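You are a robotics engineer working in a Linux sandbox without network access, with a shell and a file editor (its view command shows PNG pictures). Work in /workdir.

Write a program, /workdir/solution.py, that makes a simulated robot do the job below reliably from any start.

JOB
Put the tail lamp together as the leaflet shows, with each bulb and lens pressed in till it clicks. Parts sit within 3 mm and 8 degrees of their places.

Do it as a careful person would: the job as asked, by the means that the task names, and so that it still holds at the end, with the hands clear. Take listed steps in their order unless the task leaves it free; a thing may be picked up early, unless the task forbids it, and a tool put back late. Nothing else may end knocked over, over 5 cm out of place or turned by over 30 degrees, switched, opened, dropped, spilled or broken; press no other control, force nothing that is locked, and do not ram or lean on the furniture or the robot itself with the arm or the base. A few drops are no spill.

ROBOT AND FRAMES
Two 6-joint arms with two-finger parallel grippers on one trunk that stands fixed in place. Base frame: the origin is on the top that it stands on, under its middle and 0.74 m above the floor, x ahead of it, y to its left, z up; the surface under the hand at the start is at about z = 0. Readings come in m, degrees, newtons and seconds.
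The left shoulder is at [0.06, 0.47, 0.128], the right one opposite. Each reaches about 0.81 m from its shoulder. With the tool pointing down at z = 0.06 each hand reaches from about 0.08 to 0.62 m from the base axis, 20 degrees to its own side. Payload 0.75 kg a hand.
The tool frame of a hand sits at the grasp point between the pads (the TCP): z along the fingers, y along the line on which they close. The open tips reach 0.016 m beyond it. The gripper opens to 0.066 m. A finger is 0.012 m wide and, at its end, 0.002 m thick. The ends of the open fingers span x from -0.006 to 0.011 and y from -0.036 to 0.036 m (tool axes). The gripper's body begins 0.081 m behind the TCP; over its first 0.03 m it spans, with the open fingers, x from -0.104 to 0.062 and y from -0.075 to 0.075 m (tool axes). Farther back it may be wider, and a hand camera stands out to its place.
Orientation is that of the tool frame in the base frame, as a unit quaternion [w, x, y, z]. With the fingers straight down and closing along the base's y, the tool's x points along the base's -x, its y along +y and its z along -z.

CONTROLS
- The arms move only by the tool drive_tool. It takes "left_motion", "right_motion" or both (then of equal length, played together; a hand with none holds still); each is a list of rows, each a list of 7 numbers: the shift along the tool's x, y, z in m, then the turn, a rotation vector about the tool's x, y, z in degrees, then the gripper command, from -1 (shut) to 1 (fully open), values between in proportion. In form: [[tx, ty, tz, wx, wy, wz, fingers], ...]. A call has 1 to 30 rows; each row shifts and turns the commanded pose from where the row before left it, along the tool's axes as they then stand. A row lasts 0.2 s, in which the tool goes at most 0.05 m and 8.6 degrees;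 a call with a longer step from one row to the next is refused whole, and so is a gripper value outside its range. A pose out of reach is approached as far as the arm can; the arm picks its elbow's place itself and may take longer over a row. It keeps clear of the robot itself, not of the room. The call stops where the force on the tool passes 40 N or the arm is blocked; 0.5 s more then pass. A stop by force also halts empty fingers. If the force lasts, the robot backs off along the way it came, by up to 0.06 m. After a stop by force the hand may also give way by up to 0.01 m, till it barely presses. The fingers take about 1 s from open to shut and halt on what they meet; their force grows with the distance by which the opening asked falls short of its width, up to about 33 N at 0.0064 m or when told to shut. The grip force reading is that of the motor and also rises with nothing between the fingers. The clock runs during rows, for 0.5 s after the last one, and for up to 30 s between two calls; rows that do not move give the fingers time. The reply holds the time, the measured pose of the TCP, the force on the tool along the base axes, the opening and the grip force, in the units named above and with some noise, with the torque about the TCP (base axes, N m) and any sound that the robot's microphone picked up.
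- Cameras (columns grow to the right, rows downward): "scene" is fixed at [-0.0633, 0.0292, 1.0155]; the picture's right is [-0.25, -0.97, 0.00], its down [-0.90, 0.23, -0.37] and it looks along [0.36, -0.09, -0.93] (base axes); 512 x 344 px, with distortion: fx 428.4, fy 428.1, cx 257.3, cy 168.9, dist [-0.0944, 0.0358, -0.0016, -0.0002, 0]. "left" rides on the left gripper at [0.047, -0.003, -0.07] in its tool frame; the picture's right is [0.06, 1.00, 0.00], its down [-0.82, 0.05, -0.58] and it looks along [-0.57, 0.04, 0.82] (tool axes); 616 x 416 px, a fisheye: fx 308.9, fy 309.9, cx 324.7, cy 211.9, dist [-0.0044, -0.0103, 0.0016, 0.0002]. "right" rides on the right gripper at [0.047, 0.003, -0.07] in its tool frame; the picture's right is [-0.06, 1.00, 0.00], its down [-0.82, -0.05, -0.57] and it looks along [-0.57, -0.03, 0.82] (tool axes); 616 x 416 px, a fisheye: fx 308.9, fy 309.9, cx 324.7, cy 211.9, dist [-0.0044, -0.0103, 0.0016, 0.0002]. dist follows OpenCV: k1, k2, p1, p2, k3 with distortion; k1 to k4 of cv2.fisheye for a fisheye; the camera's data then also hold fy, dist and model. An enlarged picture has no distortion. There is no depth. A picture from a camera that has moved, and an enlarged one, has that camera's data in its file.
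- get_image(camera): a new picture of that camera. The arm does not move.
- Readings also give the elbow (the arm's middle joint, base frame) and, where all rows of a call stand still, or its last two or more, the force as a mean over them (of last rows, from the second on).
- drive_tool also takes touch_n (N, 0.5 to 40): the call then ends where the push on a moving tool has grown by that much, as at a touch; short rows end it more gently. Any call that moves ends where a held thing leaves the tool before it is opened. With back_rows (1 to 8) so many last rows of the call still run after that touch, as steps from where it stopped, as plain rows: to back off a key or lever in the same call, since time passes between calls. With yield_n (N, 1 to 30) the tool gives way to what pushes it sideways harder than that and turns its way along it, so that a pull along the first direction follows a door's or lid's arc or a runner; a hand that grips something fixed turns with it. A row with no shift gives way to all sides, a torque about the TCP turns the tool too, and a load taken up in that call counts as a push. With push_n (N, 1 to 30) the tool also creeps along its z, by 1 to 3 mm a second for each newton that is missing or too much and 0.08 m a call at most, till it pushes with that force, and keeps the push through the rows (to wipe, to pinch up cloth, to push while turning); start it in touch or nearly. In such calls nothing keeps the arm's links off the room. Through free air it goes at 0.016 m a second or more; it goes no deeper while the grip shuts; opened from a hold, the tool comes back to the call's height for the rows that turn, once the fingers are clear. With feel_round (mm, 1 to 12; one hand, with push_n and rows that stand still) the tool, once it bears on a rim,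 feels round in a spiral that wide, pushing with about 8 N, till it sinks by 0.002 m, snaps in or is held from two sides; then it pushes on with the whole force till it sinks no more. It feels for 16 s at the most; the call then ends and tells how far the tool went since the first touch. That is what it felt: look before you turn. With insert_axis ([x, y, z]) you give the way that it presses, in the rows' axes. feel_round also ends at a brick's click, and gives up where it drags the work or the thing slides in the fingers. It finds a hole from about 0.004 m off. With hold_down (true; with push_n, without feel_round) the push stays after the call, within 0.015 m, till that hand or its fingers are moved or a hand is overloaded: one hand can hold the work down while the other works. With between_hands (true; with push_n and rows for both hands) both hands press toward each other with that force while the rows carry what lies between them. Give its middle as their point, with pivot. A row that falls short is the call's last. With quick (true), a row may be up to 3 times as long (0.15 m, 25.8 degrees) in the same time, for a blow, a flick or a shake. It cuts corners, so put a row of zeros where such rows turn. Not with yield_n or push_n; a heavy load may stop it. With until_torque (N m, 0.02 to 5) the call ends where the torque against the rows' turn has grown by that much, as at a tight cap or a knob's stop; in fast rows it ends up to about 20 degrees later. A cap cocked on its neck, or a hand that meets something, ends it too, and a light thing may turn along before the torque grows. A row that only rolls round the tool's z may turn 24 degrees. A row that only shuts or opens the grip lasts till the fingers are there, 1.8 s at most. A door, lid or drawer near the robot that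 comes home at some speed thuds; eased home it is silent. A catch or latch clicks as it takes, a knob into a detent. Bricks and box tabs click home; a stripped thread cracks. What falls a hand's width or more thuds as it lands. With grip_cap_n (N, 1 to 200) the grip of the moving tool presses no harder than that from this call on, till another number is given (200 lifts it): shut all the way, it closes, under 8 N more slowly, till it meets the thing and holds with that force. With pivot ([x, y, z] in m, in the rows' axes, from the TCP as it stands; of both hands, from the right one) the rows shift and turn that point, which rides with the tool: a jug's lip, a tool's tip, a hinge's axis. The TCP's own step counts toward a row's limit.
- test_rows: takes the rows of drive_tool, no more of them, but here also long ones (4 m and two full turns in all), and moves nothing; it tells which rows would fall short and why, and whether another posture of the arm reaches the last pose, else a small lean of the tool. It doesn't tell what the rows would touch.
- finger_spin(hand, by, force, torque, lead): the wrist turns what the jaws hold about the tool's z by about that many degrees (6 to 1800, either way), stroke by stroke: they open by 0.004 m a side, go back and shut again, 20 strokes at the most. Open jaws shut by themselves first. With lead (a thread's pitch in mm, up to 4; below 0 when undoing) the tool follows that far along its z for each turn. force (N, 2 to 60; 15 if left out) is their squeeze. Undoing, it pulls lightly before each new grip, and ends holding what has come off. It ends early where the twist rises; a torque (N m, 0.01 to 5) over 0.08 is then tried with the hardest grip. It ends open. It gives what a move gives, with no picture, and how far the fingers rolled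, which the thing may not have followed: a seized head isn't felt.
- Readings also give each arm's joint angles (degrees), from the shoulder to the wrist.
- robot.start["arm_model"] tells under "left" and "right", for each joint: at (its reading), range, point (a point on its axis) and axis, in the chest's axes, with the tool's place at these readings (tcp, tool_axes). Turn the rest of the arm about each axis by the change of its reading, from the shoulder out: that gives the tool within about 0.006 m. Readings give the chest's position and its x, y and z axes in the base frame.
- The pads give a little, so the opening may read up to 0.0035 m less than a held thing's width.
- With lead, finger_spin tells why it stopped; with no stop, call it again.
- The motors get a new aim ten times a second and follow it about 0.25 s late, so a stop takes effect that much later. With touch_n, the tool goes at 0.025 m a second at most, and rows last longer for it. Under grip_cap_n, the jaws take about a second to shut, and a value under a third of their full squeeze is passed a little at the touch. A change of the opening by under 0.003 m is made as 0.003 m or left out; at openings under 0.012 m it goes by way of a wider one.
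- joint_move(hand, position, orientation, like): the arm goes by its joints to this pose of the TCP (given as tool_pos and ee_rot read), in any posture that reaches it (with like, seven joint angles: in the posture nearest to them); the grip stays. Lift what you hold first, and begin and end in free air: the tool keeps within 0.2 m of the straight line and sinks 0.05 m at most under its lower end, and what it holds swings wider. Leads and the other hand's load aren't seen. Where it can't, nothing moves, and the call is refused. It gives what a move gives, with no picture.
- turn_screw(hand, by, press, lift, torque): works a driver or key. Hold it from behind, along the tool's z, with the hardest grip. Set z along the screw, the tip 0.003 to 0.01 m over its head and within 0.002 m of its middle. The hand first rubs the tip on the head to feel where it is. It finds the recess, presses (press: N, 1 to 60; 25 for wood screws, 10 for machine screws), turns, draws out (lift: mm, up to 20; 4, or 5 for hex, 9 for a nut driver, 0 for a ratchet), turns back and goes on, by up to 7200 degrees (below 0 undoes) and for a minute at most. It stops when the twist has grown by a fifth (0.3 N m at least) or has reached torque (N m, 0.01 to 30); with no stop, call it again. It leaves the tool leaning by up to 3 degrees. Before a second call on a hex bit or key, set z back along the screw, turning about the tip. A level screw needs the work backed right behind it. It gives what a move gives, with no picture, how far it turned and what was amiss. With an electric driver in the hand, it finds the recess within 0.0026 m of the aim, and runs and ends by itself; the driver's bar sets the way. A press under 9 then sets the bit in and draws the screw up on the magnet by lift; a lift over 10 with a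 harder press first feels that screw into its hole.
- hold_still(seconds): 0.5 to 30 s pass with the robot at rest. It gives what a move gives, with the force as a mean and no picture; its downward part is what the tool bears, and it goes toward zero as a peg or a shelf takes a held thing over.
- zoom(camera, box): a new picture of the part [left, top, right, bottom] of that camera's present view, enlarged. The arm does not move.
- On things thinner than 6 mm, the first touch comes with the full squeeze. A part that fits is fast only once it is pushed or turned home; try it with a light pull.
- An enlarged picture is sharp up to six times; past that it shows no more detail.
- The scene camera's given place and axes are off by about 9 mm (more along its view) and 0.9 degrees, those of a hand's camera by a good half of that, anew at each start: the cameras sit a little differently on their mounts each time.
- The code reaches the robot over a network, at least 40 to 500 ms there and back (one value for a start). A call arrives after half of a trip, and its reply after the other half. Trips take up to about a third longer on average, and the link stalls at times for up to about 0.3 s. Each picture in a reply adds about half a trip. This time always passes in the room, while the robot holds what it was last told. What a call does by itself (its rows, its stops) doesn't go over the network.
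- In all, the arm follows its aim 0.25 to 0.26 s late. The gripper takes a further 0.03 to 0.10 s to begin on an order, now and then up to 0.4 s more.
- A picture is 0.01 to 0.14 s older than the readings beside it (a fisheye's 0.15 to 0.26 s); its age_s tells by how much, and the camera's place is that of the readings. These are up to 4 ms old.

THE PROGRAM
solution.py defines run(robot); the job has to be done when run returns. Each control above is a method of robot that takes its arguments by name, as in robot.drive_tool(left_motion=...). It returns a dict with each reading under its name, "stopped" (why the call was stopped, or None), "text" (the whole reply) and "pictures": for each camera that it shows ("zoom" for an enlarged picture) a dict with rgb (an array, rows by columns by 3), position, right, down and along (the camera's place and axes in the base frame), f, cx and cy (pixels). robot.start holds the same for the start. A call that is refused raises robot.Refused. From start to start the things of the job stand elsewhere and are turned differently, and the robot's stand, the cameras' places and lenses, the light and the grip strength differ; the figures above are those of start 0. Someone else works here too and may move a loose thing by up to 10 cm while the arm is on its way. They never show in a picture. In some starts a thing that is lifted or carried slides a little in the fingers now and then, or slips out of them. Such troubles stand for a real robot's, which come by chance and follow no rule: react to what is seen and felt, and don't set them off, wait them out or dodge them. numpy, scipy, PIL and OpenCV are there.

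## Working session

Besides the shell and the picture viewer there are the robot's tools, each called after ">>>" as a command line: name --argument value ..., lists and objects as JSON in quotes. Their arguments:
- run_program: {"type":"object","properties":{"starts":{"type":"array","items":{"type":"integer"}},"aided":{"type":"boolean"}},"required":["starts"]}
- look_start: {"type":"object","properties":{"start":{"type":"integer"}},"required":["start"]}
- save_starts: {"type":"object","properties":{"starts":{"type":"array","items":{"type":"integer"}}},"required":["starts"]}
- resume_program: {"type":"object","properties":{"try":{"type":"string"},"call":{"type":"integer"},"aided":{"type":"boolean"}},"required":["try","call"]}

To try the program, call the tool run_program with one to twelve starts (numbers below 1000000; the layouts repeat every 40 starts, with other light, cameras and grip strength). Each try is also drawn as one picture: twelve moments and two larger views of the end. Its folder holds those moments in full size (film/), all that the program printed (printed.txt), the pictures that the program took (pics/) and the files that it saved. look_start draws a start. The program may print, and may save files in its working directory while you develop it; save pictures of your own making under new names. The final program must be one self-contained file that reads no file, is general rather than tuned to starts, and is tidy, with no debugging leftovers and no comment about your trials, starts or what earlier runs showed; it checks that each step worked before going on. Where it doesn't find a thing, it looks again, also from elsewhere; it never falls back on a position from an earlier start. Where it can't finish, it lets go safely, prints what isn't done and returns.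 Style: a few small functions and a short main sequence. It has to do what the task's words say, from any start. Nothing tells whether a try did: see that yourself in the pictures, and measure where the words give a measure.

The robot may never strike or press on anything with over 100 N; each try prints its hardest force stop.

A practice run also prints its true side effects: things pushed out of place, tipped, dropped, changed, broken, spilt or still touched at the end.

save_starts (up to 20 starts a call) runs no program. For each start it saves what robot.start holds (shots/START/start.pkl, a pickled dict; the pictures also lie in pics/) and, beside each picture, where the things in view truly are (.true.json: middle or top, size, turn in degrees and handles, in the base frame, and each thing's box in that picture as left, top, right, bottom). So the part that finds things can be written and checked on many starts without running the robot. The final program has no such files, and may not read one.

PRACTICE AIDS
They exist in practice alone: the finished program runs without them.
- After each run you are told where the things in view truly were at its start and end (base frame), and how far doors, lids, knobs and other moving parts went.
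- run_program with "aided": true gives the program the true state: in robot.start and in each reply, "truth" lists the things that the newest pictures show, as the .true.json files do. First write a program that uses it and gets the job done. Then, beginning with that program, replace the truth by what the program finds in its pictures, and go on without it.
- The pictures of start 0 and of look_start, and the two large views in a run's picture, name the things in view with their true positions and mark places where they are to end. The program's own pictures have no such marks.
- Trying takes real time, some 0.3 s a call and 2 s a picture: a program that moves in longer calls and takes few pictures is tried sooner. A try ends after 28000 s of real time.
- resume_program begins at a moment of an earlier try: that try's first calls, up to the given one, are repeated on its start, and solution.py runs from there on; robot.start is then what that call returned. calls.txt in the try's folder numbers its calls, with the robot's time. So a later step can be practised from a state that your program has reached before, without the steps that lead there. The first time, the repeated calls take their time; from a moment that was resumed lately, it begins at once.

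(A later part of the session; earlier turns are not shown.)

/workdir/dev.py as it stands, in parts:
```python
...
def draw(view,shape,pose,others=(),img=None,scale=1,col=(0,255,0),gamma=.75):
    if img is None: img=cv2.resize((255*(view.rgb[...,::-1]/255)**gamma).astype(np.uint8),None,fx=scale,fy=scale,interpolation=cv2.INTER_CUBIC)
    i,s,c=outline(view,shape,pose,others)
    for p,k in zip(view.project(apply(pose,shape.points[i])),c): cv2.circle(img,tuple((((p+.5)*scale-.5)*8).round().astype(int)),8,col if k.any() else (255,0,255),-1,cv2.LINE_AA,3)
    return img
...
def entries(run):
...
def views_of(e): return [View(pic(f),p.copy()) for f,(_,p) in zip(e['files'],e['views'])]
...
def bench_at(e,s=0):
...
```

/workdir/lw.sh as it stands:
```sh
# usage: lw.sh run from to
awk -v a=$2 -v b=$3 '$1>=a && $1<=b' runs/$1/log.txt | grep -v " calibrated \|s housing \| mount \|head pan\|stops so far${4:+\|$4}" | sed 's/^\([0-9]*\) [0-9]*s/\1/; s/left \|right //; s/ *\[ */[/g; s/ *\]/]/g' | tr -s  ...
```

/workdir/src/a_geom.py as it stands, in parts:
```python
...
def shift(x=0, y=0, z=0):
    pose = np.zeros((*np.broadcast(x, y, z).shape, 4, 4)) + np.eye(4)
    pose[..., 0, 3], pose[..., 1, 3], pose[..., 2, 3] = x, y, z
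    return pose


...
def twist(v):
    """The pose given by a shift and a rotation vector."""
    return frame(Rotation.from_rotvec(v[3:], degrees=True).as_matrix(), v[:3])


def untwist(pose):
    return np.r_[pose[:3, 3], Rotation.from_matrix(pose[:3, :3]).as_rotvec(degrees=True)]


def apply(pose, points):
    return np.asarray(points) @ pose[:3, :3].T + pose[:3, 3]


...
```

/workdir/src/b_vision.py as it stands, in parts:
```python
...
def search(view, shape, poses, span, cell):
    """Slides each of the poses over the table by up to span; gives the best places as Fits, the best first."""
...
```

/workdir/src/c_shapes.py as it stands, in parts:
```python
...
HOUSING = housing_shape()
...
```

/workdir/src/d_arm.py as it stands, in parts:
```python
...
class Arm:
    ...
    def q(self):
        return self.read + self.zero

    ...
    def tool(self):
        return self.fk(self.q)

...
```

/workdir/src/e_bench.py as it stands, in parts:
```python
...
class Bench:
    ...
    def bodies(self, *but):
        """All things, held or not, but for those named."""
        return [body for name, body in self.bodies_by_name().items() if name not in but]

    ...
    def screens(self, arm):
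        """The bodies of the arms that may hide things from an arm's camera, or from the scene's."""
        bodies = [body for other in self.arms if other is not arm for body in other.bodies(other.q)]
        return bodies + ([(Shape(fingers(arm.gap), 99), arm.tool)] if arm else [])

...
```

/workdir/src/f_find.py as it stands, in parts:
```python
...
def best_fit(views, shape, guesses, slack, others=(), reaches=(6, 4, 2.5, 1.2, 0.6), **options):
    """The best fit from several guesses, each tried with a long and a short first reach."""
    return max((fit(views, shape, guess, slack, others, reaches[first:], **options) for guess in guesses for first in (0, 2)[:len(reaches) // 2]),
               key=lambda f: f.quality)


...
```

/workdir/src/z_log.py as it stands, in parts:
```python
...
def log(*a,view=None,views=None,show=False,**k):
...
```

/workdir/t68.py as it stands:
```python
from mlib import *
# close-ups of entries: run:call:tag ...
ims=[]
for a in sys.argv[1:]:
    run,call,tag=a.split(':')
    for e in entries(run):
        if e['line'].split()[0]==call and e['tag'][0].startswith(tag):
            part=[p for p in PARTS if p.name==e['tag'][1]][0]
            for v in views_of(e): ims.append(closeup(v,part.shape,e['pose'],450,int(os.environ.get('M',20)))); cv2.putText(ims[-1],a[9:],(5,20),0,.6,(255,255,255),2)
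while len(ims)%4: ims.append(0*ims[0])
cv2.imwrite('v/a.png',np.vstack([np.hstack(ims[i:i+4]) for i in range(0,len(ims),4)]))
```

View /workdir/v/a.png

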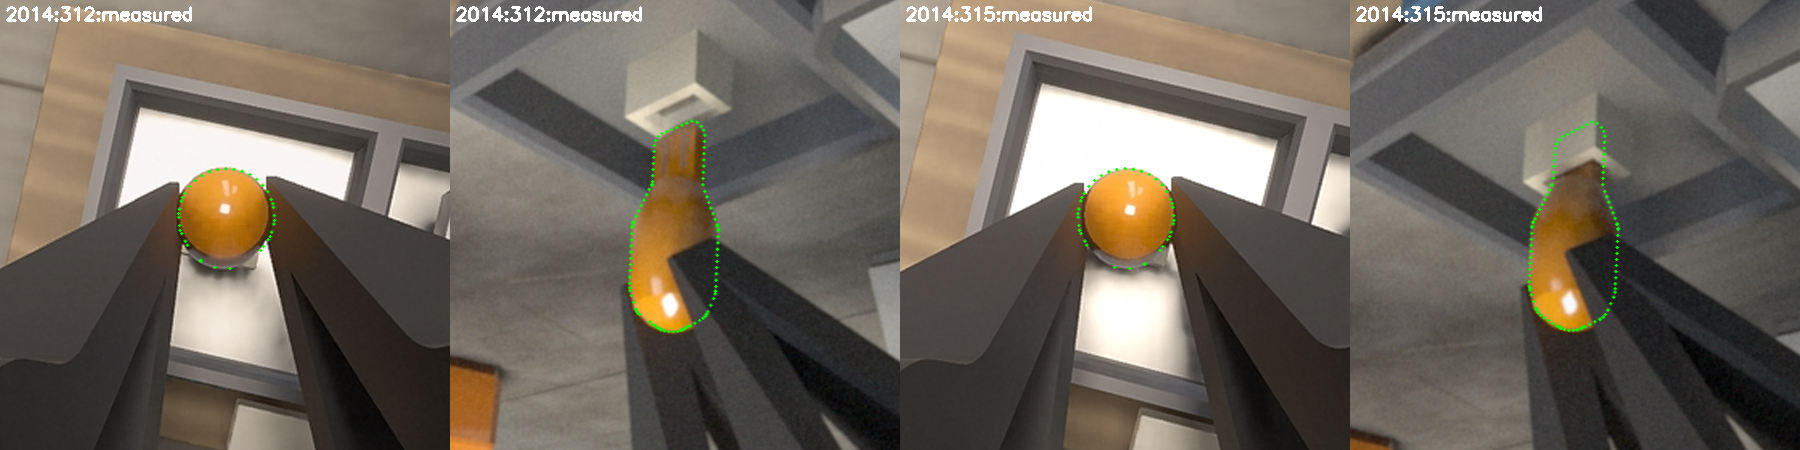

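```bash
cd /workdir && python3 - <<'E'
import glob,re,collections,numpy as np
D=collections.defaultdict(list)
for f in sorted(glob.glob('runs/03[4-7]_*/log.txt')+glob.glob('runs/040_*/log.txt')):
    L=open(f).read().split('\n')
    for i,l in enumerate(L):
        m=re.search(r'pregrasp (?:left |right )?([a-z ]+) ([\d.]+) ([\d.]+)',l)
        if m:
            nxt=[x for x in L[i+1:i+6] if 'TROUBLE' in x and ('not where' in x or 'missed' in x)]
            D[m[1]].append((float(m[2]),f[7:-8].replace('_start',':'),l.split()[0],'X' if nxt and 'not where' in nxt[0] else 'miss' if nxt else ''))
for k,v in D.items():
    v.sort(); print(k,len(v),[x for x in v if x[0]<0.8][:16])
E
python3 t68.py 040_start2015:375:pregrasp 040_start2031:231:examined 040_start2031:234:pregrasp 040_start2031:245:measured 040_start2031:249:measured 040_start2031:252:measured 040_start2031:383:measured
```

```text
reflector 68 [(0.26, '5:9', '114', 'X'), (0.3, '4:10', '89', 'X'), (0.33, '5:2', '89', 'X')]
stop bulb 105 [(0.06, '0:2021', '230', 'X'), (0.16, '7:1030', '154', 'X'), (0.3, '4:26', '242', 'X'), (0.32, '4:26', '256', 'X'), (0.32, '4:26', '327', 'X'), (0.33, '4:26', '200', 'X'), (0.33, '4:26', '284', 'X'), (0.33, '4:26', '298', 'X'), (0.34, '4:26', '214', 'X'), (0.34, '4:26', '228', 'X'), (0.34, '4:26', '313', 'X'), (0.35, '4:26', '186', 'X'), (0.35, '5:35', '131', 'X'), (0.36, '4:26', '270', 'X'), (0.73, '7:1037', '137', ''), (0.74, '4:10', '136', '')]
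amber bulb 228 [(0.07, '5:3', '352', 'X'), (0.09, '6:18', '178', 'X'), (0.43, '6:12', '274', 'X'), (0.79, '7:1032', '199', '')]
stop lens 74 [(0.62, '0:2015', '375', 'miss'), (0.79, '7:1022', '357', '')]
indicator lens 128 [(0.05, '0:2035', '437', 'X'), (0.16, '5:26', '416', 'X')]
```

View /workdir/v/a.png

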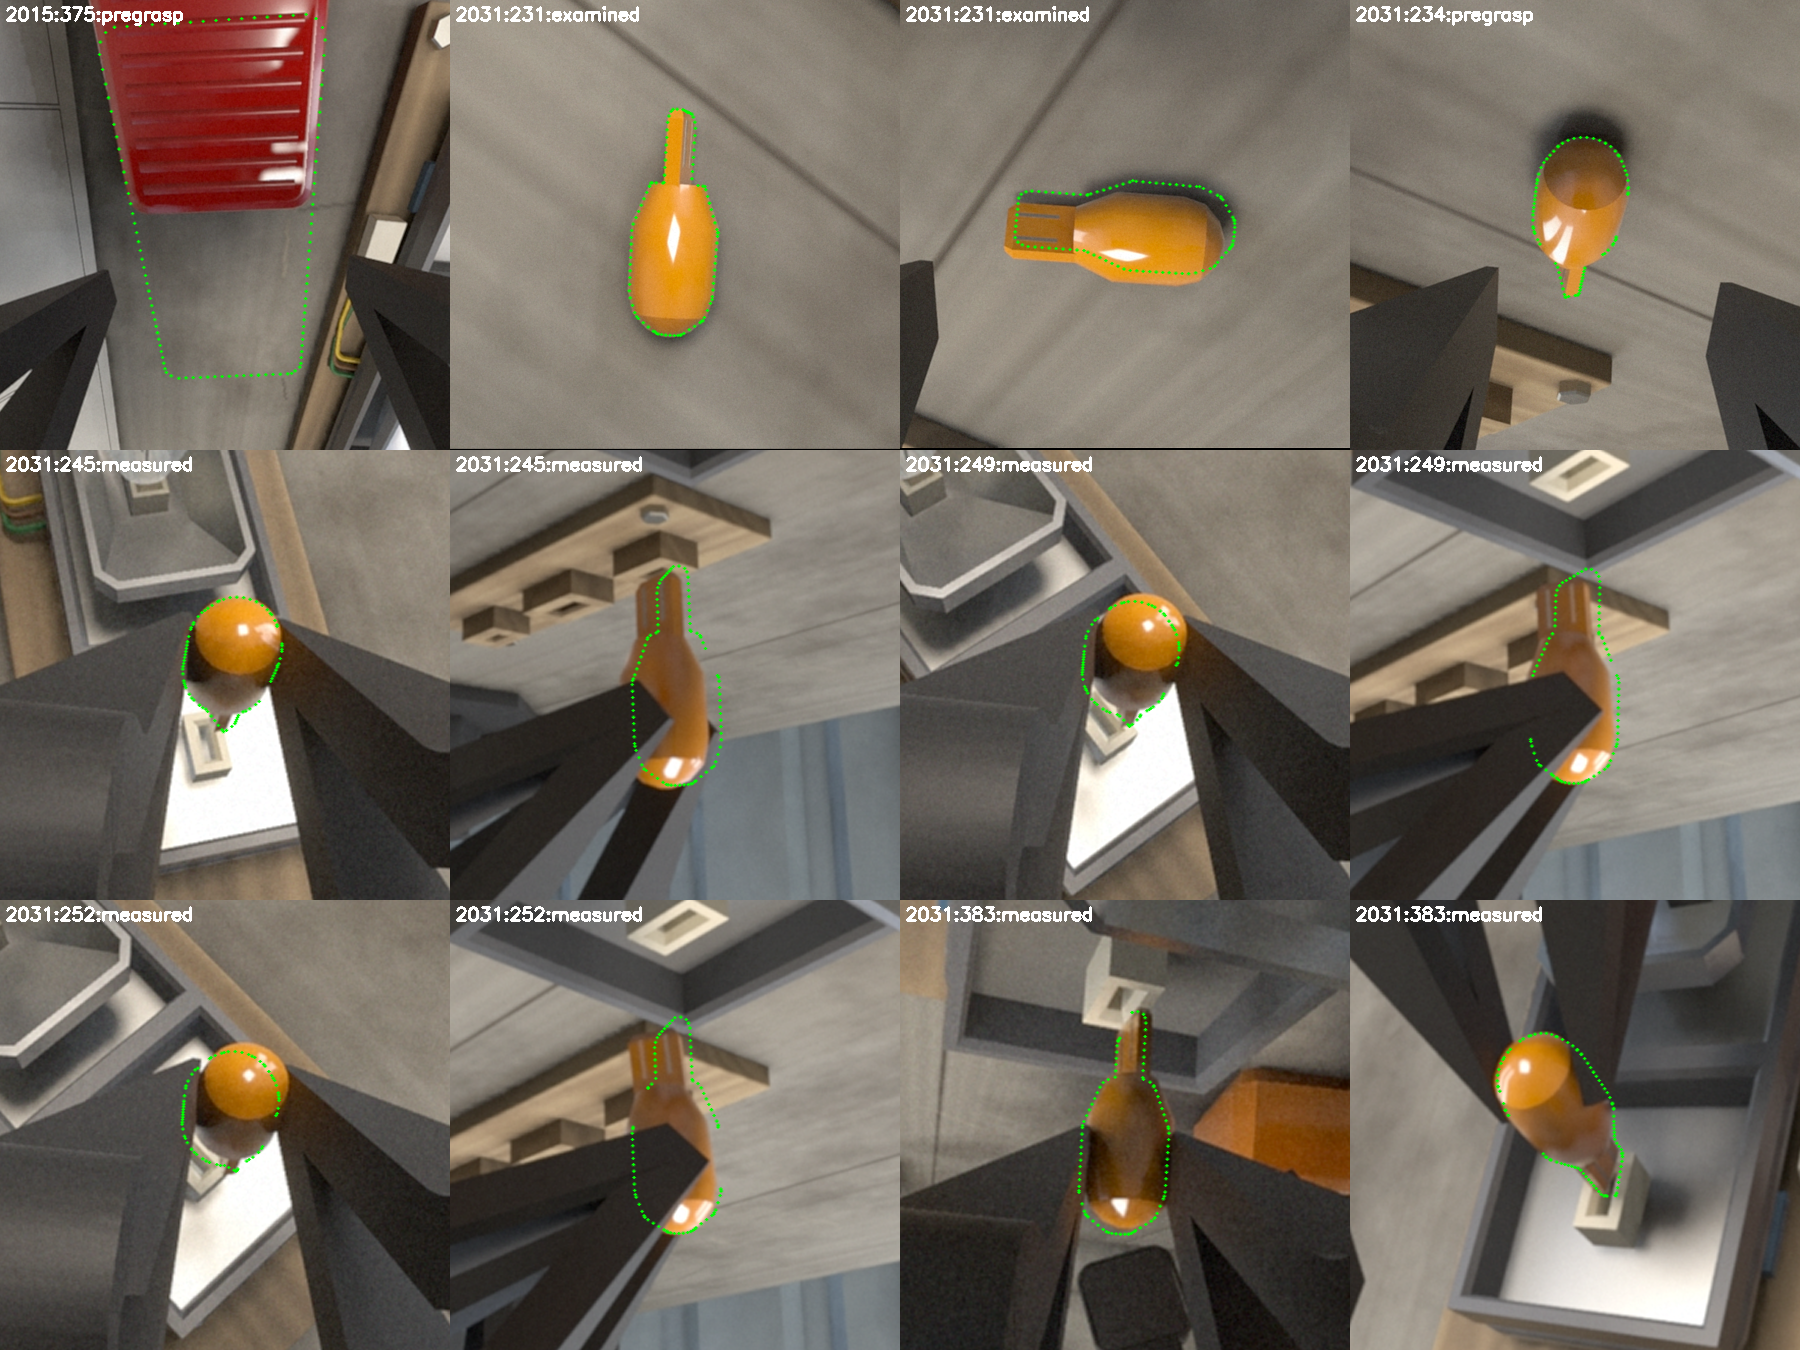

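```bash
cd /workdir && W=200 sh lw.sh 040_start2031 240 252; cat > t98.py <<'E'
from mlib import *
run=sys.argv[1]; ims=[]
for e in entries(run):
    if e['tag'][0]=='trued' and e['line'].split()[0] in sys.argv[2:]:
        v=views_of(e)[0]; ims.append(cv2.resize(draw(v,HOUSING,e['pose']),(600,600))); print(apply(inv(e['things']['housing']),v.eye).round(),[(q.round()) for q,g in e['arms']],[z.round(1) for z in e['zeros']])
cv2.imwrite('v/a.png',np.hstack(ims))
E
python3 t98.py 040_start2031 245; grep calibrated runs/040_start2031/log.txt | tail -1 | cut -c1-250
```

```text
245 trued 0.66[-4.6 0.8 1.3 0.7 0.1 -0.8]
245 trued 0.93[-0.9 -0.2 0.2 -0.2 -0.1 -0.1]
245 knocked 0.87 0.87
245 measured amber bulb 0.87[0.5 1. 0.6 0. -0. 24.][3.9 89.2 70.7 -0.1 -0.4 24.7]
249 trued 0.57[-1.2 0.6 0.4 0. 0.1 -0.1]
249 trued 0.93[0.4 0.2 -0.3 -0. -0.1 -0.1]
249 knocked 0.68 0.77
249 measured amber bulb 0.77[0.8 -0.2 1.5 -1.1 3.3 6.5][2.2 87.1 53.5 -1.3 3.1 6.6]
252 trued 0.57[-0.9 -0.2 0.1 -0.1 0.1 -0.]
252 trued 0.94[0.1 -0.1 -0. 0. -0. 0.]
252 knocked 0.71 0.77
252 measured amber bulb 0.71[0.4 -0.1 0. -0. 0. 19.5][1.1 89.4 51.2 0.2 -0.1 19.7]
252 TROUBLE amber bulb the left amber bulb sits too far askew in the hand
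[ 23. 128. 195.] [array([ 54.,  12., 114.,  69.,  41.,  77.]), array([  48.,   26.,   87.,   43.,   71., -104.])] [array([-0.6,  1. , -1.2,  1.4, -1.1,  7.7]), array([-2.5, -0.3, -0.2,  3.1,  1.3,  2.8])]
[109. -22. 128.] [array([ 54.,  12., 115.,  71.,  40.,  75.]), array([  48.,   26.,   87.,   43.,   71., -104.])] [array([-0.9,  1.2, -0.5,  3.6, -1.9,  5.5]), array([-2.5, -0.3, -0.2,  3.1,  1.3,  2.8])]
37 122s calibrated [ -0.6   1.   -1.2   1.4  -1.1   7.7   0.8   0.1   0.1  -0.    0.3  -0.1  -2.5  -0.3  -0.2   3.1   1.3   2.8   1.   -0.1   0.2  -0.    0.1   0.1 222.7 -71.8  -1.6] [1.4 0.4 0.6 0.8 0.6 0.2]
```

View /workdir/v/a.png

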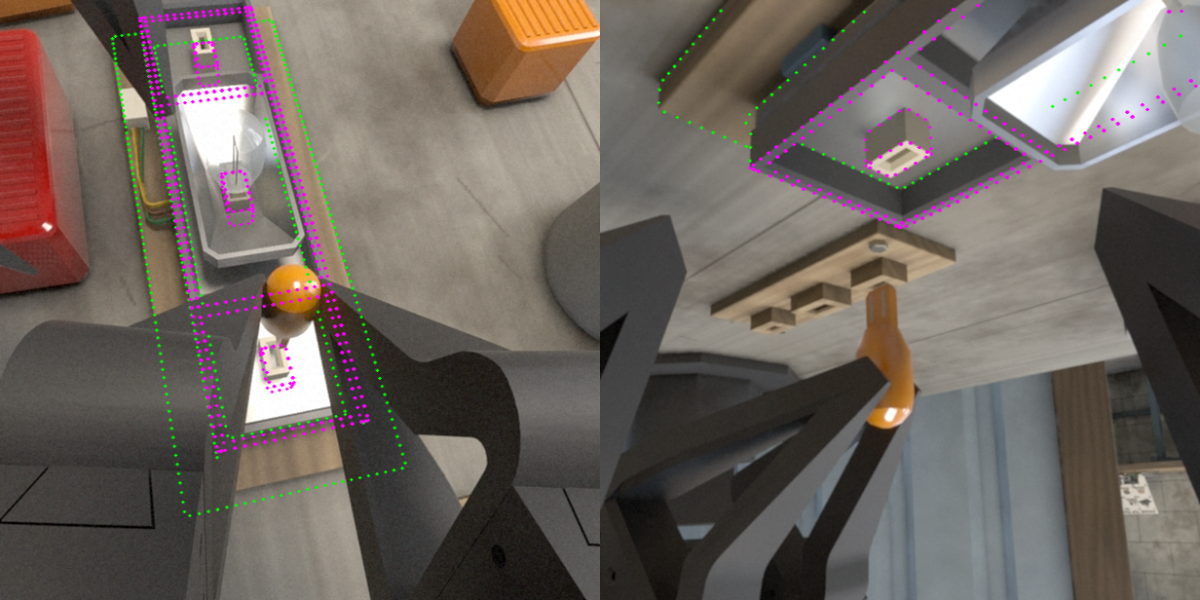

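```bash
cd /workdir && cat > t99.py <<'E'
from mlib import *
from multiprocessing import Pool
E=[];Q=[]
for run in sorted(glob.glob('runs/03[5-7]_*')+glob.glob('runs/040_*')):
    L=entries(run[5:]); x=[e for e in L if e['tag'][0]=='calibrated'][-1]['tag'][1]
    for i,e in enumerate(L):
        if e['tag'][0]=='plan': plan=e
        if e['tag'][0]=='trued':
            b=None; v=e['views'][0][1]
            Q.append(e['tag'][1])
            if 0<e['tag'][1]<0.8: e['run']=run[5:]; e['x']=x; e['plan']=plan; E.append(e)
print(len(Q),np.percentile(Q,(1,5,10,25,50)).round(2),len(E))
def one(n):
    e=E[n]; b=bench_at(e,3); view=views_of(e)[0]
    k=int(np.argmin([norm((a.tool@a.mount)[:3,3]-view.eye) for a in b.arms])); arm=b.arms[k]; view.arms=b.screens(arm)
    first=np.allclose(arm.zero,e['x'][12*k:12*k+6])
    if not first: return
    axes, slack = shift(*apply(view.pose, (0, 0, 80))), np.repeat((2, 0.7), 3); t=time.time()
    fits = [best_fit([view], HOUSING, [axes @ twist(off * slack) @ inv(axes) @ b.housing], slack, b.bodies('housing'),(4, 2.5, 2.5, 1.2, 0.6), axes=axes) for off in b.random.normal(0, 2.4, (24, 6))]
    d=lambda T:untwist(inv(axes) @ T @ inv(b.housing) @ axes)
    fits.sort(key=lambda f:-f.quality)
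    return f"{e['run'][2:].replace('_start',':')} {e['line'].split()[0]} {e['plan']['tag'][1][-10:]} {'own' if arm.name==e['plan']['tag'][2] else 'oth'} old {e['tag'][1]:.2f} {d(e['pose']).round(1)} {0.01*norm(d(e['pose'])/slack)**2:.2f} new {fits[0].quality:.2f} {d(fits[0].pose).round(1)} {0.01*norm(d(fits[0].pose)/slack)**2:.2f} n={sum(f.quality>fits[0].quality-.05 for f in fits)} {time.time()-t:.0f}s"
with Pool(2) as p:
    for r in p.imap(one,range(len(E))):
        if r: print(' '.join(r.split()),flush=True)
E
time python3 t99.py
```

```text
2963 [0.62 0.71 0.75 0.83 0.89] 533
5:0 98 reflector oth old 0.78 [-2. -0.4 -0.7 -0.7 -0.4 -0.2] 0.03 new 0.86 [-1.5 -0.9 0.7 -0.8 -1. -0.1] 0.04 n=1 11s
5:0 152 stop bulb oth old 0.78 [ 2.2 -7.4 4.4 -0.9 -1.5 0.2] 0.27 new 0.90 [-1.9 -0.2 0.1 -0.4 -1. 0. ] 0.03 n=3 7s
5:0 265 amber bulb own old 0.75 [-1.3 0.4 -0.7 0.4 -0.1 0.4] 0.01 new 0.78 [-3.8 -0. -3.8 -1.5 -1.5 0.6] 0.17 n=6 9s
5:0 344 amber bulb own old 0.76 [ 0.5 0.5 -0.2 0. -0.3 0.3] 0.00 new 0.88 [ 0.4 0.1 -0.4 0.2 -0.5 0.2] 0.01 n=1 6s
5:0 344 amber bulb oth old 0.69 [-2.6 -0.1 -0.8 -0.3 0.3 0.4] 0.02 new 0.89 [-2.7 -0.2 -0.8 -0.3 0.2 0.5] 0.03 n=1 9s
5:0 398 stop lens oth old 0.70 [-1.3 0.9 -0.5 0. -0.4 0.2] 0.01 new 0.84 [-1.7 1. 0.8 0.1 -0.9 0.1] 0.03 n=1 10s
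5:0 452 cator lens oth old 0.65 [-1.9 0.8 -0.9 0.2 -0.4 -0. ] 0.02 new 0.80 [-3.3 -0. -1.8 0.3 -0.3 0.1] 0.04 n=1 8s
5:0 503 cator lens oth old 0.78 [-0.6 0.2 -0.5 0.3 -0.4 0.3] 0.01 new 0.87 [-1.1 0.2 0.4 0.3 -0.7 0.2] 0.02 n=2 5s
5:1 98 reflector oth old 0.76 [-0.9 1.1 -0.6 -0.5 -0.3 0. ] 0.01 new 0.77 [-4.3 1.4 -1.1 -0.6 -1.2 -0.3] 0.09 n=1 12s
5:1 115 reflector own old 0.80 [-0.2 0.2 0.2 -0.1 0. 0. ] 0.00 new 0.86 [-0.7 0.1 0.3 -0. -0.4 0.1] 0.01 n=1 11s
5:1 136 stop bulb oth old 0.75 [-0. 1.1 -0.8 -0.3 -0.6 -0.2] 0.01 new 0.90 [-0.1 0.4 -0.2 -0.4 -0.4 0. ] 0.01 n=1 8s
5:1 182 amber bulb oth old 0.79 [ 0.8 -0.2 0.6 -0.4 -0.3 -0.5] 0.01 new 0.91 [ 1.1 -0.1 0.4 -0.5 -0.4 -0.1] 0.01 n=1 6s
5:1 261 amber bulb own old 0.75 [-1.9 0.6 -0.3 -0.2 -0.5 -0.3] 0.02 new 0.76 [ 0.6 0.4 -0.2 -0.2 -0.7 -0.2] 0.01 n=2 8s
5:1 305 stop lens oth old 0.64 [-0. 0.1 -1. -0.3 0.1 0. ] 0.00 new 0.80 [-2.1 -0.7 0. 0.1 -0.2 0.3] 0.01 n=1 10s
5:1 321 stop lens oth old 0.73 [-0.3 0.1 0.3 0.1 -0.1 0.2] 0.00 new 0.73 [ 1.3 -0.2 0.5 0.2 -0.8 0.2] 0.02 n=1 8s
5:1 350 cator lens oth old 0.77 [ 1.7 0.9 -0.9 -0.2 -0.2 0. ] 0.01 new 0.87 [ 1.1 1.6 -2.3 -0.2 -0.8 0.2] 0.04 n=2 5s
5:1 404 cator lens oth old 0.77 [-0.2 -0.2 0.1 -0. -0. -0.1] 0.00 new 0.86 [-0.9 -0.9 1.4 0.3 -0.3 -0. ] 0.01 n=2 5s
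5:2 137 reflector oth old 0.78 [-1.2 -0.6 -1.7 -0.4 -0.5 0.2] 0.02 new 0.71 [-0.7 7.5 -3.5 -1.6 0.1 1.3] 0.26 n=4 11s
5:2 176 stop bulb oth old 0.70 [-0.8 -0.4 -1.5 -0.1 -0.3 0.2] 0.01 new 0.90 [-0.7 -0.9 -0.8 -0.1 -0.6 0.3] 0.01 n=1 7s
5:2 251 amber bulb own old 0.75 [-0.7 0.8 -0.5 -0.4 -0.1 0.1] 0.01 new 0.78 [-1.1 0.4 0.1 0. -0.5 0.1] 0.01 n=1 8s
5:2 332 amber bulb own old 0.80 [-1.2 -0.2 -1.1 0.2 0.1 -0.1] 0.01 new 0.82 [-2. -0.5 -1.7 0.5 -0.2 -0. ] 0.02 n=2 8s
5:2 400 stop lens oth old 0.68 [-1.6 2.8 -1.4 -0.5 -0.2 0.2] 0.04 new 0.70 [-6.2 1.9 -3.2 -1.2 -1.5 1. ] 0.23 n=3 9s
5:2 457 cator lens oth old 0.70 [-3.2 -1. -5.9 1.2 0.1 -0.3] 0.15 new 0.73 [-0.2 -6. 6.5 -0.6 -0.6 -0.1] 0.21 n=7 6s
5:26 99 reflector oth old 0.80 [-1.1 1. 1.7 -0.3 -0.1 -0.2] 0.02 new 0.92 [-0.9 1.5 2.2 -0.4 -0.2 -0. ] 0.02 n=1 11s
5:26 173 stop bulb own old 0.75 [ 0.4 -0.9 -0.6 -0.2 -0. -0.2] 0.01 new 0.86 [-0. -0.8 -0.4 -0.3 -0.3 -0.3] 0.01 n=1 8s
5:26 218 amber bulb own old 0.77 [-0.2 1.2 -0.6 -0.2 0.1 0.5] 0.01 new 0.77 [-0.7 1. 0.8 0.2 -0.6 0.6] 0.02 n=1 9s
5:26 253 amber bulb own old 0.69 [ 0.6 -0.6 0.2 0. 0.3 0. ] 0.00 new 0.82 [ 0.4 -0.6 0.2 0.1 0. 0.2] 0.00 n=1 6s
5:26 334 amber bulb own old 0.79 [ 1.1 -2.3 -0.8 -0.4 0.3 -0.1] 0.02 new 0.75 [ 2.7 -0.5 -4.7 -0.8 -0.1 -0.1] 0.09 n=3 9s
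5:26 334 amber bulb oth old 0.79 [ 0.1 -0.8 1.5 0.2 -0.2 -0.1] 0.01 new 0.92 [-0. -0.8 1.5 0.2 -0.3 0. ] 0.01 n=1 5s
5:26 383 stop lens oth old 0.65 [-0.2 -0.8 1.6 0. -0. 0.1] 0.01 new 0.86 [-0.2 -1. 2.2 0.1 -0.4 0.1] 0.02 n=1 9s
5:26 437 cator lens oth old 0.68 [ 0.4 -1.6 1.8 0.1 0. -0. ] 0.01 new 0.81 [ 0.1 -1.2 1.8 -0.2 -0.2 0.2] 0.01 n=1 8s
5:26 454 cator lens oth old 0.73 [ 0.1 0.4 0.4 -0.1 0. -0. ] 0.00 new 0.91 [-1.3 -0.9 1.1 0.2 -0.7 0.1] 0.02 n=1 6s
5:26 482 cator lens oth old 0.73 [-0.1 -1.2 1.3 0.1 -0. 0. ] 0.01 new 0.88 [-0.3 -1.1 2.3 0.3 -0.4 0.1] 0.02 n=3 4s
5:3 135 reflector oth old 0.78 [-1.3 0.8 -0.3 -0.7 -0.2 -0.1] 0.02 new 0.89 [-0.8 0.7 1.5 -0.9 -0.7 0.1] 0.04 n=1 10s
5:3 172 stop bulb own old 0.78 [ 0.6 -0.4 0.5 -0.2 -0. 0.1] 0.00 new 0.87 [-0.3 -0.9 0.7 -0.1 -0.4 0.3] 0.01 n=1 5s
5:3 172 stop bulb oth old 0.71 [-0.4 1.7 -2.2 -0.1 0.1 0.4] 0.02 new 0.87 [-1.3 0.3 0.6 -0.6 -0.8 0. ] 0.02 n=2 8s
5:3 219 stop bulb own old 0.77 [-0.1 -0.1 -0.2 -0. -0.1 0. ] 0.00 new 0.81 [-0.8 -0.2 -0. 0.1 -0.5 0.1] 0.01 n=1 9s
5:3 219 stop bulb oth old 0.75 [ 1.3 -0.9 -0.7 -0.6 0.2 -0. ] 0.02 new 0.90 [-1.8 -1.1 0.4 -0.8 -0.5 0.1] 0.03 n=1 7s
5:3 295 stop bulb own old 0.77 [-0.1 -0. 0.2 0.1 -0.1 0. ] 0.00 new 0.83 [-0.7 -0. 0.2 0.1 -0.5 0. ] 0.01 n=1 10s
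5:3 295 stop bulb oth old 0.67 [-0.9 -0.2 0.6 -0.2 0. 0.3] 0.01 new 0.76 [-3.5 -2.8 6.9 -1.3 0.6 -0.3] 0.22 n=4 7s
5:3 333 stop bulb own old 0.78 [ 0.1 -0.2 0.3 0.2 0.1 -0.1] 0.00 new 0.87 [-0.5 0.5 0.1 -0.1 -0.3 0.1] 0.00 n=1 8s
5:3 376 amber bulb own old 0.78 [-0.2 -0.9 0.3 0. -0.3 0.5] 0.01 new 0.92 [-0.6 -0.7 0.6 0. -0.4 0.3] 0.01 n=1 8s
5:3 376 amber bulb oth old 0.79 [-1. 0.7 0.1 -0.4 -0.2 -0. ] 0.01 new 0.90 [-2. 1. 0.5 -0.6 -0.9 0.1] 0.04 n=2 5s
5:3 453 amber bulb own old 0.74 [-0.4 -6. -0.2 -1. -0.1 0.3] 0.11 new 0.75 [-1. -5.4 5.9 -2.3 -0.7 0.3] 0.28 n=2 8s
5:3 453 amber bulb oth old 0.80 [ 0.3 0.8 0.1 -0.2 -0.2 0. ] 0.00 new 0.93 [ 0.3 0.8 0.4 -0. -0.3 0.1] 0.00 n=1 5s
5:3 540 stop lens oth old 0.67 [-0.3 0.6 -0.1 -0.2 -0.2 -0.1] 0.00 new 0.88 [-0.5 0.7 0.1 -0.2 -0.4 0. ] 0.01 n=1 9s
5:3 590 cator lens oth old 0.73 [-1. 0.3 -0.4 -0.2 -0.1 -0. ] 0.00 new 0.84 [-1.1 1.1 0.4 -0.2 -0.4 0. ] 0.01 n=2 8s
5:34 122 reflector oth old 0.78 [-1.3 -0.6 -2.1 -0.6 -0.3 0.1] 0.03 new 0.69 [-1.2 6.1 -3. -1.5 -0.1 1.3] 0.20 n=6 11s
5:34 136 reflector oth old 0.80 [ 0.1 -0.1 0.3 0.5 0. 0.1] 0.01 new 0.86 [-0.2 0. 0. 0.4 -0.4 0. ] 0.01 n=1 10s
5:34 158 stop bulb oth old 0.74 [-0.6 -0.1 -1.7 -0.3 -0.3 0.2] 0.01 new 0.90 [-0.6 -0.7 -0.7 -0.4 -0.6 0.2] 0.02 n=1 7s
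5:34 272 stop bulb own old 0.74 [ 0.6 0.5 0.4 0.1 0.2 -0.1] 0.00 new 0.83 [ 0.5 0.6 0.3 0.1 0. -0.1] 0.00 n=1 12s
5:34 353 amber bulb own old 0.72 [-0.1 0.5 -0.6 -0.2 0.1 0.1] 0.00 new 0.81 [-0.6 0.2 0. 0.2 -0.4 0. ] 0.00 n=1 8s
5:34 353 amber bulb oth old 0.79 [-1.3 1.6 0.3 0.6 0. 0.5] 0.02 new 0.77 [-3.8 -2.6 6.1 -1.2 0.6 -0.2] 0.18 n=1 5s
5:34 452 amber bulb own old 0.77 [ 1.4 0.2 -0.2 0.2 0. 0.2] 0.01 new 0.87 [ 0.7 0.4 -0.2 0.1 -0.5 0.2] 0.01 n=1 5s
5:34 452 amber bulb oth old 0.75 [-0.6 -1.4 -2.4 -0.3 -0.2 0.1] 0.02 new 0.73 [ 0.1 5.4 -3.6 -1.8 0.8 1.4] 0.23 n=1 7s
5:34 506 stop lens oth old 0.66 [-0.5 0.9 -0.1 -0.1 -0.3 0.1] 0.00 new 0.85 [-0.7 0.9 0.2 -0. -0.4 0.1] 0.01 n=1 10s
5:34 562 cator lens oth old 0.73 [-0.6 0.1 -0.8 -0.2 -0.1 -0.1] 0.00 new 0.84 [-0.7 0.3 -0.1 0. -0.3 -0. ] 0.00 n=2 8s
5:34 631 cator lens oth old 0.79 [ 0. 0.3 0.3 -0. -0.2 0.3] 0.00 new 0.85 [ 0.3 0.2 0.6 0.1 -0.2 0.2] 0.00 n=1 5s
5:35 100 reflector oth old 0.78 [-0.4 -2.4 -0.5 -0.1 -0.6 0.1] 0.02 new 0.85 [-1.3 -2.2 0.9 -0.2 -1. 0.1] 0.04 n=1 11s
5:35 154 stop bulb oth old 0.75 [-0.7 2.1 0.4 0. -0.2 -0. ] 0.01 new 0.77 [-4.8 2.3 0. -0.1 -1.9 -0.7] 0.15 n=4 8s
5:35 246 stop bulb own old 0.77 [-1.4 -0.5 -3.2 1.2 -0.6 -0.6] 0.08 new 0.81 [-0.4 -0.7 -0.3 0.2 -1.2 -0. ] 0.03 n=1 6s
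5:35 246 stop bulb oth old 0.77 [ 0.2 -0.7 -1.3 -0.1 -0.2 -0.1] 0.01 new 0.78 [-0.5 10.4 -0.3 -1.3 -0.1 -0.8] 0.32 n=4 8s
5:35 399 amber bulb own old 0.73 [ 0.5 1.1 -0.7 -0.2 0.1 -0. ] 0.01 new 0.81 [-0. -0.1 0.5 0.5 -0.4 0.3] 0.01 n=1 5s
5:35 399 amber bulb oth old 0.72 [-1.6 2.1 0.8 -0. -0.3 0.2] 0.02 new 0.85 [-2.1 1.7 1.3 -0.2 -0.4 0.1] 0.03 n=1 8s
5:35 444 stop lens oth old 0.65 [-0.9 1.1 -0.5 0.2 -0.2 0. ] 0.01 new 0.71 [-1.1 6.4 -2.2 -1.5 0.2 1.3] 0.20 n=2 9s
5:35 461 stop lens oth old 0.78 [ 0. 0.8 0.5 -0. 0.2 -0.1] 0.00 new 0.70 [ 1.8 -0.1 0.2 0.2 -0.6 0. ] 0.02 n=3 9s
5:35 490 cator lens oth old 0.38 [ 0. 1.2 -0.3 0.1 0. -0.1] 0.00 new 0.41 [-0.7 1.4 2.6 0.5 -0.9 -0.2] 0.04 n=16 8s
5:35 493 cator lens oth old 0.51 [-0.2 -1. -0.4 -0.1 0.2 -0.3] 0.01 new 0.64 [-0.9 1.2 1.4 0.1 -0.8 0. ] 0.02 n=5 8s
5:38 138 stop bulb own old 0.77 [ 0.6 0.4 -0.6 -0. -0.1 0. ] 0.00 new 0.81 [-0.3 1.2 -0.4 -0.3 -0.7 0.3] 0.02 n=1 10s
5:38 138 stop bulb oth old 0.78 [ 1.9 -1. -0.7 -0.2 -0.1 -0.1] 0.01 new 0.85 [ 1.4 -0.8 -1.4 -0.2 -0.4 -0.1] 0.02 n=1 7s
5:38 209 amber bulb own old 0.74 [-0.4 1. -0.5 0. -0.1 0.1] 0.00 new 0.72 [-0.5 6.7 -2.9 -1.2 0.2 0.4] 0.17 n=2 8s
5:38 259 amber bulb oth old 0.69 [ 1.9 -1.4 -0.5 -0.2 -0.2 -0.3] 0.02 new 0.80 [ 1.5 -0.9 -1.3 -0.3 -0.7 -0.4] 0.03 n=1 9s
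5:38 307 stop lens oth old 0.65 [-1.2 -1.4 0.1 0. -0.2 0.1] 0.01 new 0.75 [ 0.3 -1.4 0.5 0.2 -0.5 0.3] 0.01 n=2 9s
5:38 330 stop lens oth old 0.77 [ 0. 1.3 0.3 -0.4 -0.1 0.1] 0.01 new 0.83 [-0.8 1.5 -0.2 -0.5 -0.4 0.2] 0.02 n=2 6s
5:38 358 cator lens oth old 0.35 [ 0.3 -0.4 0.3 0.1 0. -0.3] 0.00 new 0.41 [-0.6 -0.2 2.2 0.4 -1. 0. ] 0.03 n=15 8s
5:38 362 cator lens oth old 0.50 [-0.3 -0.8 -1.1 -0.1 -0.1 -0.3] 0.01 new 0.67 [-6.4 1.1 -4.3 -1.2 -2. 0.9] 0.28 n=1 8s
5:38 409 cator lens oth old 0.77 [ 0.1 0.9 -0.7 -0.1 -0.3 0.2] 0.01 new 0.87 [ 0.5 0.9 1.8 0.2 -0.8 -0. ] 0.02 n=2 5s
5:4 196 stop bulb oth old 0.72 [-0.5 -0.2 0.7 0.1 -0.5 0.1] 0.01 new 0.93 [-0.2 -0.1 1.3 0.2 -0.6 0. ] 0.01 n=1 7s
5:4 382 stop lens oth old 0.66 [ 0. -0.2 0.7 0. -0.1 0.1] 0.00 new 0.87 [-0.4 -0.4 1.6 0.1 -0.5 -0. ] 0.01 n=1 9s
5:4 429 cator lens oth old 0.70 [ 0.1 -0.5 0.9 0.1 -0.3 0. ] 0.00 new 0.82 [-0.4 -0.4 1. 0.1 -0.4 0.1] 0.01 n=2 8s
5:4 475 cator lens oth old 0.79 [ 0.1 -0.9 -0.2 0. -0.1 -0. ] 0.00 new 0.90 [-0.1 0.1 1.8 0.2 -0.5 0.1] 0.01 n=3 4s
5:5 98 reflector oth old 0.78 [-0.6 0.2 -0. -0. -0. 0. ] 0.00 new 0.87 [-0.4 0.6 1.7 -0.2 -0.4 0.2] 0.01 n=2 11s
5:5 161 stop bulb oth old 0.74 [-0.9 0.4 0.4 -0.1 -0.3 -0.1] 0.01 new 0.90 [-0.1 0.4 0.9 -0.3 -0.3 0.1] 0.01 n=1 7s
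5:5 243 amber bulb oth old 0.79 [ 0.3 -0.2 -0.5 0.1 -0.1 0.1] 0.00 new 0.90 [ 0.4 -0.2 -0.4 0.1 0. 0.1] 0.00 n=1 5s
5:5 314 amber bulb oth old 0.76 [-0.1 -0.7 -0.2 -0. -0.3 0. ] 0.00 new 0.94 [-0.4 -0.6 0.4 0.1 -0.2 0.1] 0.00 n=1 5s
5:5 358 stop lens oth old 0.70 [ 0.1 -0.4 0.6 0. 0. 0. ] 0.00 new 0.85 [-1. -0.7 0.6 0.2 -0.2 0.1] 0.01 n=1 8s
5:5 374 stop lens oth old 0.74 [ 0.4 0.2 0.2 -0.3 -0.2 -0. ] 0.00 new 0.76 [-0.2 -0.7 1.9 0.4 -0.5 -0.1] 0.02 n=2 8s
5:5 402 cator lens oth old 0.64 [-0.5 -1.2 0.2 -0.1 -0.1 0.1] 0.00 new 0.84 [-1.4 -1.4 0.3 0.1 -0.3 0.3] 0.01 n=2 7s
5:5 458 cator lens oth old 0.77 [ 0.3 0.2 -1. 0.1 -0.1 -0.2] 0.00 new 0.88 [-1.7 -1.3 -1.9 0. -0.2 0.2] 0.02 n=2 4s
5:6 144 stop bulb oth old 0.76 [0.3 0.6 0.2 0.3 0.3 0.2] 0.01 new 0.90 [-0.1 0.7 0. 0.3 0.2 0.2] 0.00 n=1 7s
5:6 237 amber bulb oth old 0.75 [0.3 0.9 0.2 0.2 0. 0.1] 0.00 new 0.92 [ 0.2 0.7 0.2 0.2 -0.1 0.2] 0.00 n=1 7s
5:6 303 stop lens oth old 0.74 [ 0.1 0.9 0.5 0.2 -0. 0. ] 0.00 new 0.84 [-0.6 0.4 0.5 0.3 -0.2 0.3] 0.01 n=1 9s
5:6 368 cator lens oth old 0.36 [ 0.1 1.4 -0.8 0.1 -0.1 -0. ] 0.01 new 0.45 [ 2.6 4. 0.2 -2. -0.1 -0.8] 0.15 n=6 8s
5:6 371 cator lens oth old 0.57 [-3. 0.1 -3.8 -0.4 -1.7 0.2] 0.12 new 0.65 [ 3.2 4.1 -0.3 -2. -0.2 -0.9] 0.17 n=4 8s
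5:6 411 cator lens oth old 0.77 [-1.2 -0.3 -0.4 0.5 0.2 -0.4] 0.01 new 0.87 [-1.2 0.3 1.5 0.7 -0.1 -0.2] 0.02 n=7 4s
5:9 135 reflector own old 0.77 [-0.8 -0.6 0.8 -0. -0. -0.3] 0.01 new 0.86 [ 0.3 7.8 1.6 -1.1 0.3 0.4] 0.19 n=6 4s
5:9 183 stop bulb oth old 0.78 [-0.6 0.7 -1.2 0.5 0.3 -0.1] 0.01 new 0.80 [-3.7 0.9 -0.4 0.9 0.3 0.2] 0.05 n=2 7s
5:9 257 amber bulb oth old 0.64 [ 0.9 -0.8 0.4 -0.3 0.3 -0.2] 0.01 new 0.85 [ 0.5 -0.7 0.6 -0.1 0.1 -0.1] 0.00 n=2 8s
5:9 329 amber bulb oth old 0.64 [-0.7 -0.9 -0.7 -0.1 -0.1 -0. ] 0.01 new 0.75 [-4. -1.2 -0.5 -0.1 -0.2 0.1] 0.04 n=2 10s
5:9 372 stop lens oth old 0.67 [-0.6 0. -0.5 0.3 0. -0.1] 0.00 new 0.82 [-0.6 -0.4 0.6 0.5 -0.3 -0.3] 0.01 n=1 9s
5:9 401 stop lens own old 0.79 [ 0.2 -0.5 0.5 -0. -0. 0.1] 0.00 new 0.86 [ 0. -0.9 0.5 0.1 -0.2 0.1] 0.00 n=1 8s
5:9 457 cator lens oth old 0.70 [ 0. -0.5 0.1 0.4 0. -0.1] 0.00 new 0.79 [ 0.1 -0.2 1. 0.5 -0.3 -0.2] 0.01 n=1 8s
6:11 341 stop lens oth old 0.78 [ 0.5 -0.3 1.2 0.1 -0.1 0.1] 0.01 new 0.78 [-0.2 -1. 1.5 0.4 -0.3 0.3] 0.01 n=1 10s
6:11 389 cator lens oth old 0.43 [-0. 1. 0.1 -0.1 -0.2 0.1] 0.00 new 0.43 [ 3.8 3.4 0.2 -2.4 -0.3 -1.1] 0.21 n=8 8s
6:11 392 cator lens oth old 0.67 [ 1.6 0.8 -0.3 -0.4 -0.1 -0.1] 0.01 new 0.66 [-3.9 1.1 -2.7 -1.6 -2.3 0.6] 0.22 n=4 8s
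6:15 518 cator lens oth old 0.77 [ 0.1 -0.4 -1.1 -0. 0. -0.1] 0.00 new 0.78 [-1.6 -1.3 -1.6 0.2 -0.2 0.3] 0.02 n=2 8s
6:16 381 cator lens oth old 0.78 [ 1.9 -0.3 -0.7 -0.3 -0.2 0. ] 0.01 new 0.75 [ 0.3 -0. 0.9 0.1 -0.2 0.3] 0.01 n=2 8s
6:17 377 cator lens oth old 0.54 [ 1. -0.2 0.8 0. -0.2 0.6] 0.01 new 0.53 [ 1. 0.1 2.3 0.3 -0.8 0.5] 0.04 n=3 9s
6:18 432 cator lens oth old 0.70 [ 3.1 0.6 0.6 -0.6 0.4 0.4] 0.04 new 0.67 [ 3.8 -0.2 -1.5 -1.3 -0.1 0.3] 0.08 n=2 9s
6:20 305 amber bulb own old 0.80 [-0. -1.4 -0.8 0.1 -0. -0.2] 0.01 new 0.77 [-0.3 -1.3 0.2 -0.1 -0.5 -0. ] 0.01 n=1 9s
6:7 174 stop bulb own old 0.79 [ 0.5 -0.4 0.8 0. 0.2 -0.2] 0.00 new 0.77 [-0.1 -0.5 1.1 -0. -0.2 -0.2] 0.01 n=1 9s
7:1023 405 cator lens oth old 0.45 [-0.3 0.6 -0.1 -0.1 -0.1 0.1] 0.00 new 0.45 [-1.3 0.4 2.1 0.4 -0.6 0.3] 0.03 n=5 9s
7:1023 408 cator lens oth old 0.67 [-0.1 0.2 -0. -0.1 0.1 -0.1] 0.00 new 0.64 [ 0. 0.4 2.1 0.3 -0.6 -0.2] 0.02 n=3 9s
7:1024 365 cator lens oth old 0.75 [ 0. 0.2 -0.4 0. -0.4 -0.4] 0.01 new 0.75 [-0.3 0.5 1.7 -0.4 -1. -0.3] 0.04 n=2 7s
7:1028 145 stop bulb own old 0.75 [ 0.2 0.1 0.1 -0.2 0.1 0.2] 0.00 new 0.72 [-0.5 -0.4 1.1 0.3 -0.4 0.2] 0.01 n=1 8s
7:1030 179 stop bulb own old 0.80 [-0.7 0.9 -0.3 -0.3 0.2 -0. ] 0.01 new 0.74 [-3.5 1.8 -1.3 -0.8 -1.5 0.1] 0.10 n=1 9s
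7:1032 163 stop bulb own old 0.79 [ 0.1 -0. -0.1 0. 0.1 0.1] 0.00 new 0.78 [-0.3 0.2 -0. -0.1 -0.2 0.1] 0.00 n=1 9s
7:1036 465 cator lens oth old 0.78 [-0.9 -1.5 0.1 0.6 -0.2 0. ] 0.02 new 0.75 [-1. -1.1 1.3 0.3 -0.6 0.2] 0.02 n=3 7s
7:1037 369 cator lens oth old 0.44 [-1.1 0.8 -0.3 0.2 0. 0.2] 0.01 new 0.46 [ 5.2 3.2 -1.5 -2.3 -0.7 0.5] 0.22 n=5 9s
7:1037 372 cator lens oth old 0.69 [-0.2 0.5 -1. -0.1 -0. -0.2] 0.00 new 0.65 [-0.3 0.7 0.3 0.3 -0.6 -0.3] 0.01 n=2 9s
0:2014 522 cator lens oth old 0.70 [-0.4 0.8 -0.6 0.1 0.3 0.2] 0.01 new 0.71 [-1.1 -0.4 0.5 0.5 -0.4 -0.1] 0.01 n=6 6s
0:2015 450 cator lens oth old 0.72 [-0.4 -0.4 -1.4 0.4 -0.1 -0.2] 0.01 new 0.66 [-5.8 0.9 -2.1 -1.3 -1.8 1.1] 0.22 n=3 9s
0:2031 245 amber bulb own old 0.66 [-2.8 -0.9 2.6 0.7 0.1 -0.8] 0.06 new 0.73 [-5.5 0.5 -1.8 -2. -1.4 -0.6] 0.21 n=1 9s
0:2031 285 amber bulb own old 0.70 [-2.7 0.4 1.5 -0. 0.3 -0.7] 0.04 new 0.72 [-0.6 -3.7 8. -0.4 0.1 -0.8] 0.21 n=2 8s
0:2031 373 amber bulb oth old 0.78 [ 2.5 -0.5 0.8 -0.5 -0.5 -0.2] 0.03 new 0.75 [-0.2 -0.3 0.7 -0.4 -0.6 0.3] 0.01 n=2 9s
0:2031 598 cator lens oth old 0.79 [-3.5 0.1 -1. -0.2 -0.6 -0.5] 0.05 new 0.75 [-8.1 0.2 -2.6 -0.7 -1.1 0.4] 0.22 n=4 7s
0:2035 396 cator lens oth old 0.47 [-0.6 0.6 -0.9 -0.1 0.1 -0.1] 0.00 new 0.46 [-1.2 0.2 0.9 0.6 -0.9 -0.1] 0.03 n=5 8s
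0:2035 400 cator lens oth old 0.71 [-0.8 0.5 -0.8 -0.1 0. -0.1] 0.00 new 0.68 [-1. 0.7 0.7 0.2 -0.6 -0.1] 0.01 n=2 8s
real	8m28.866s
user	16m39.966s
sys	0m3.026s
```

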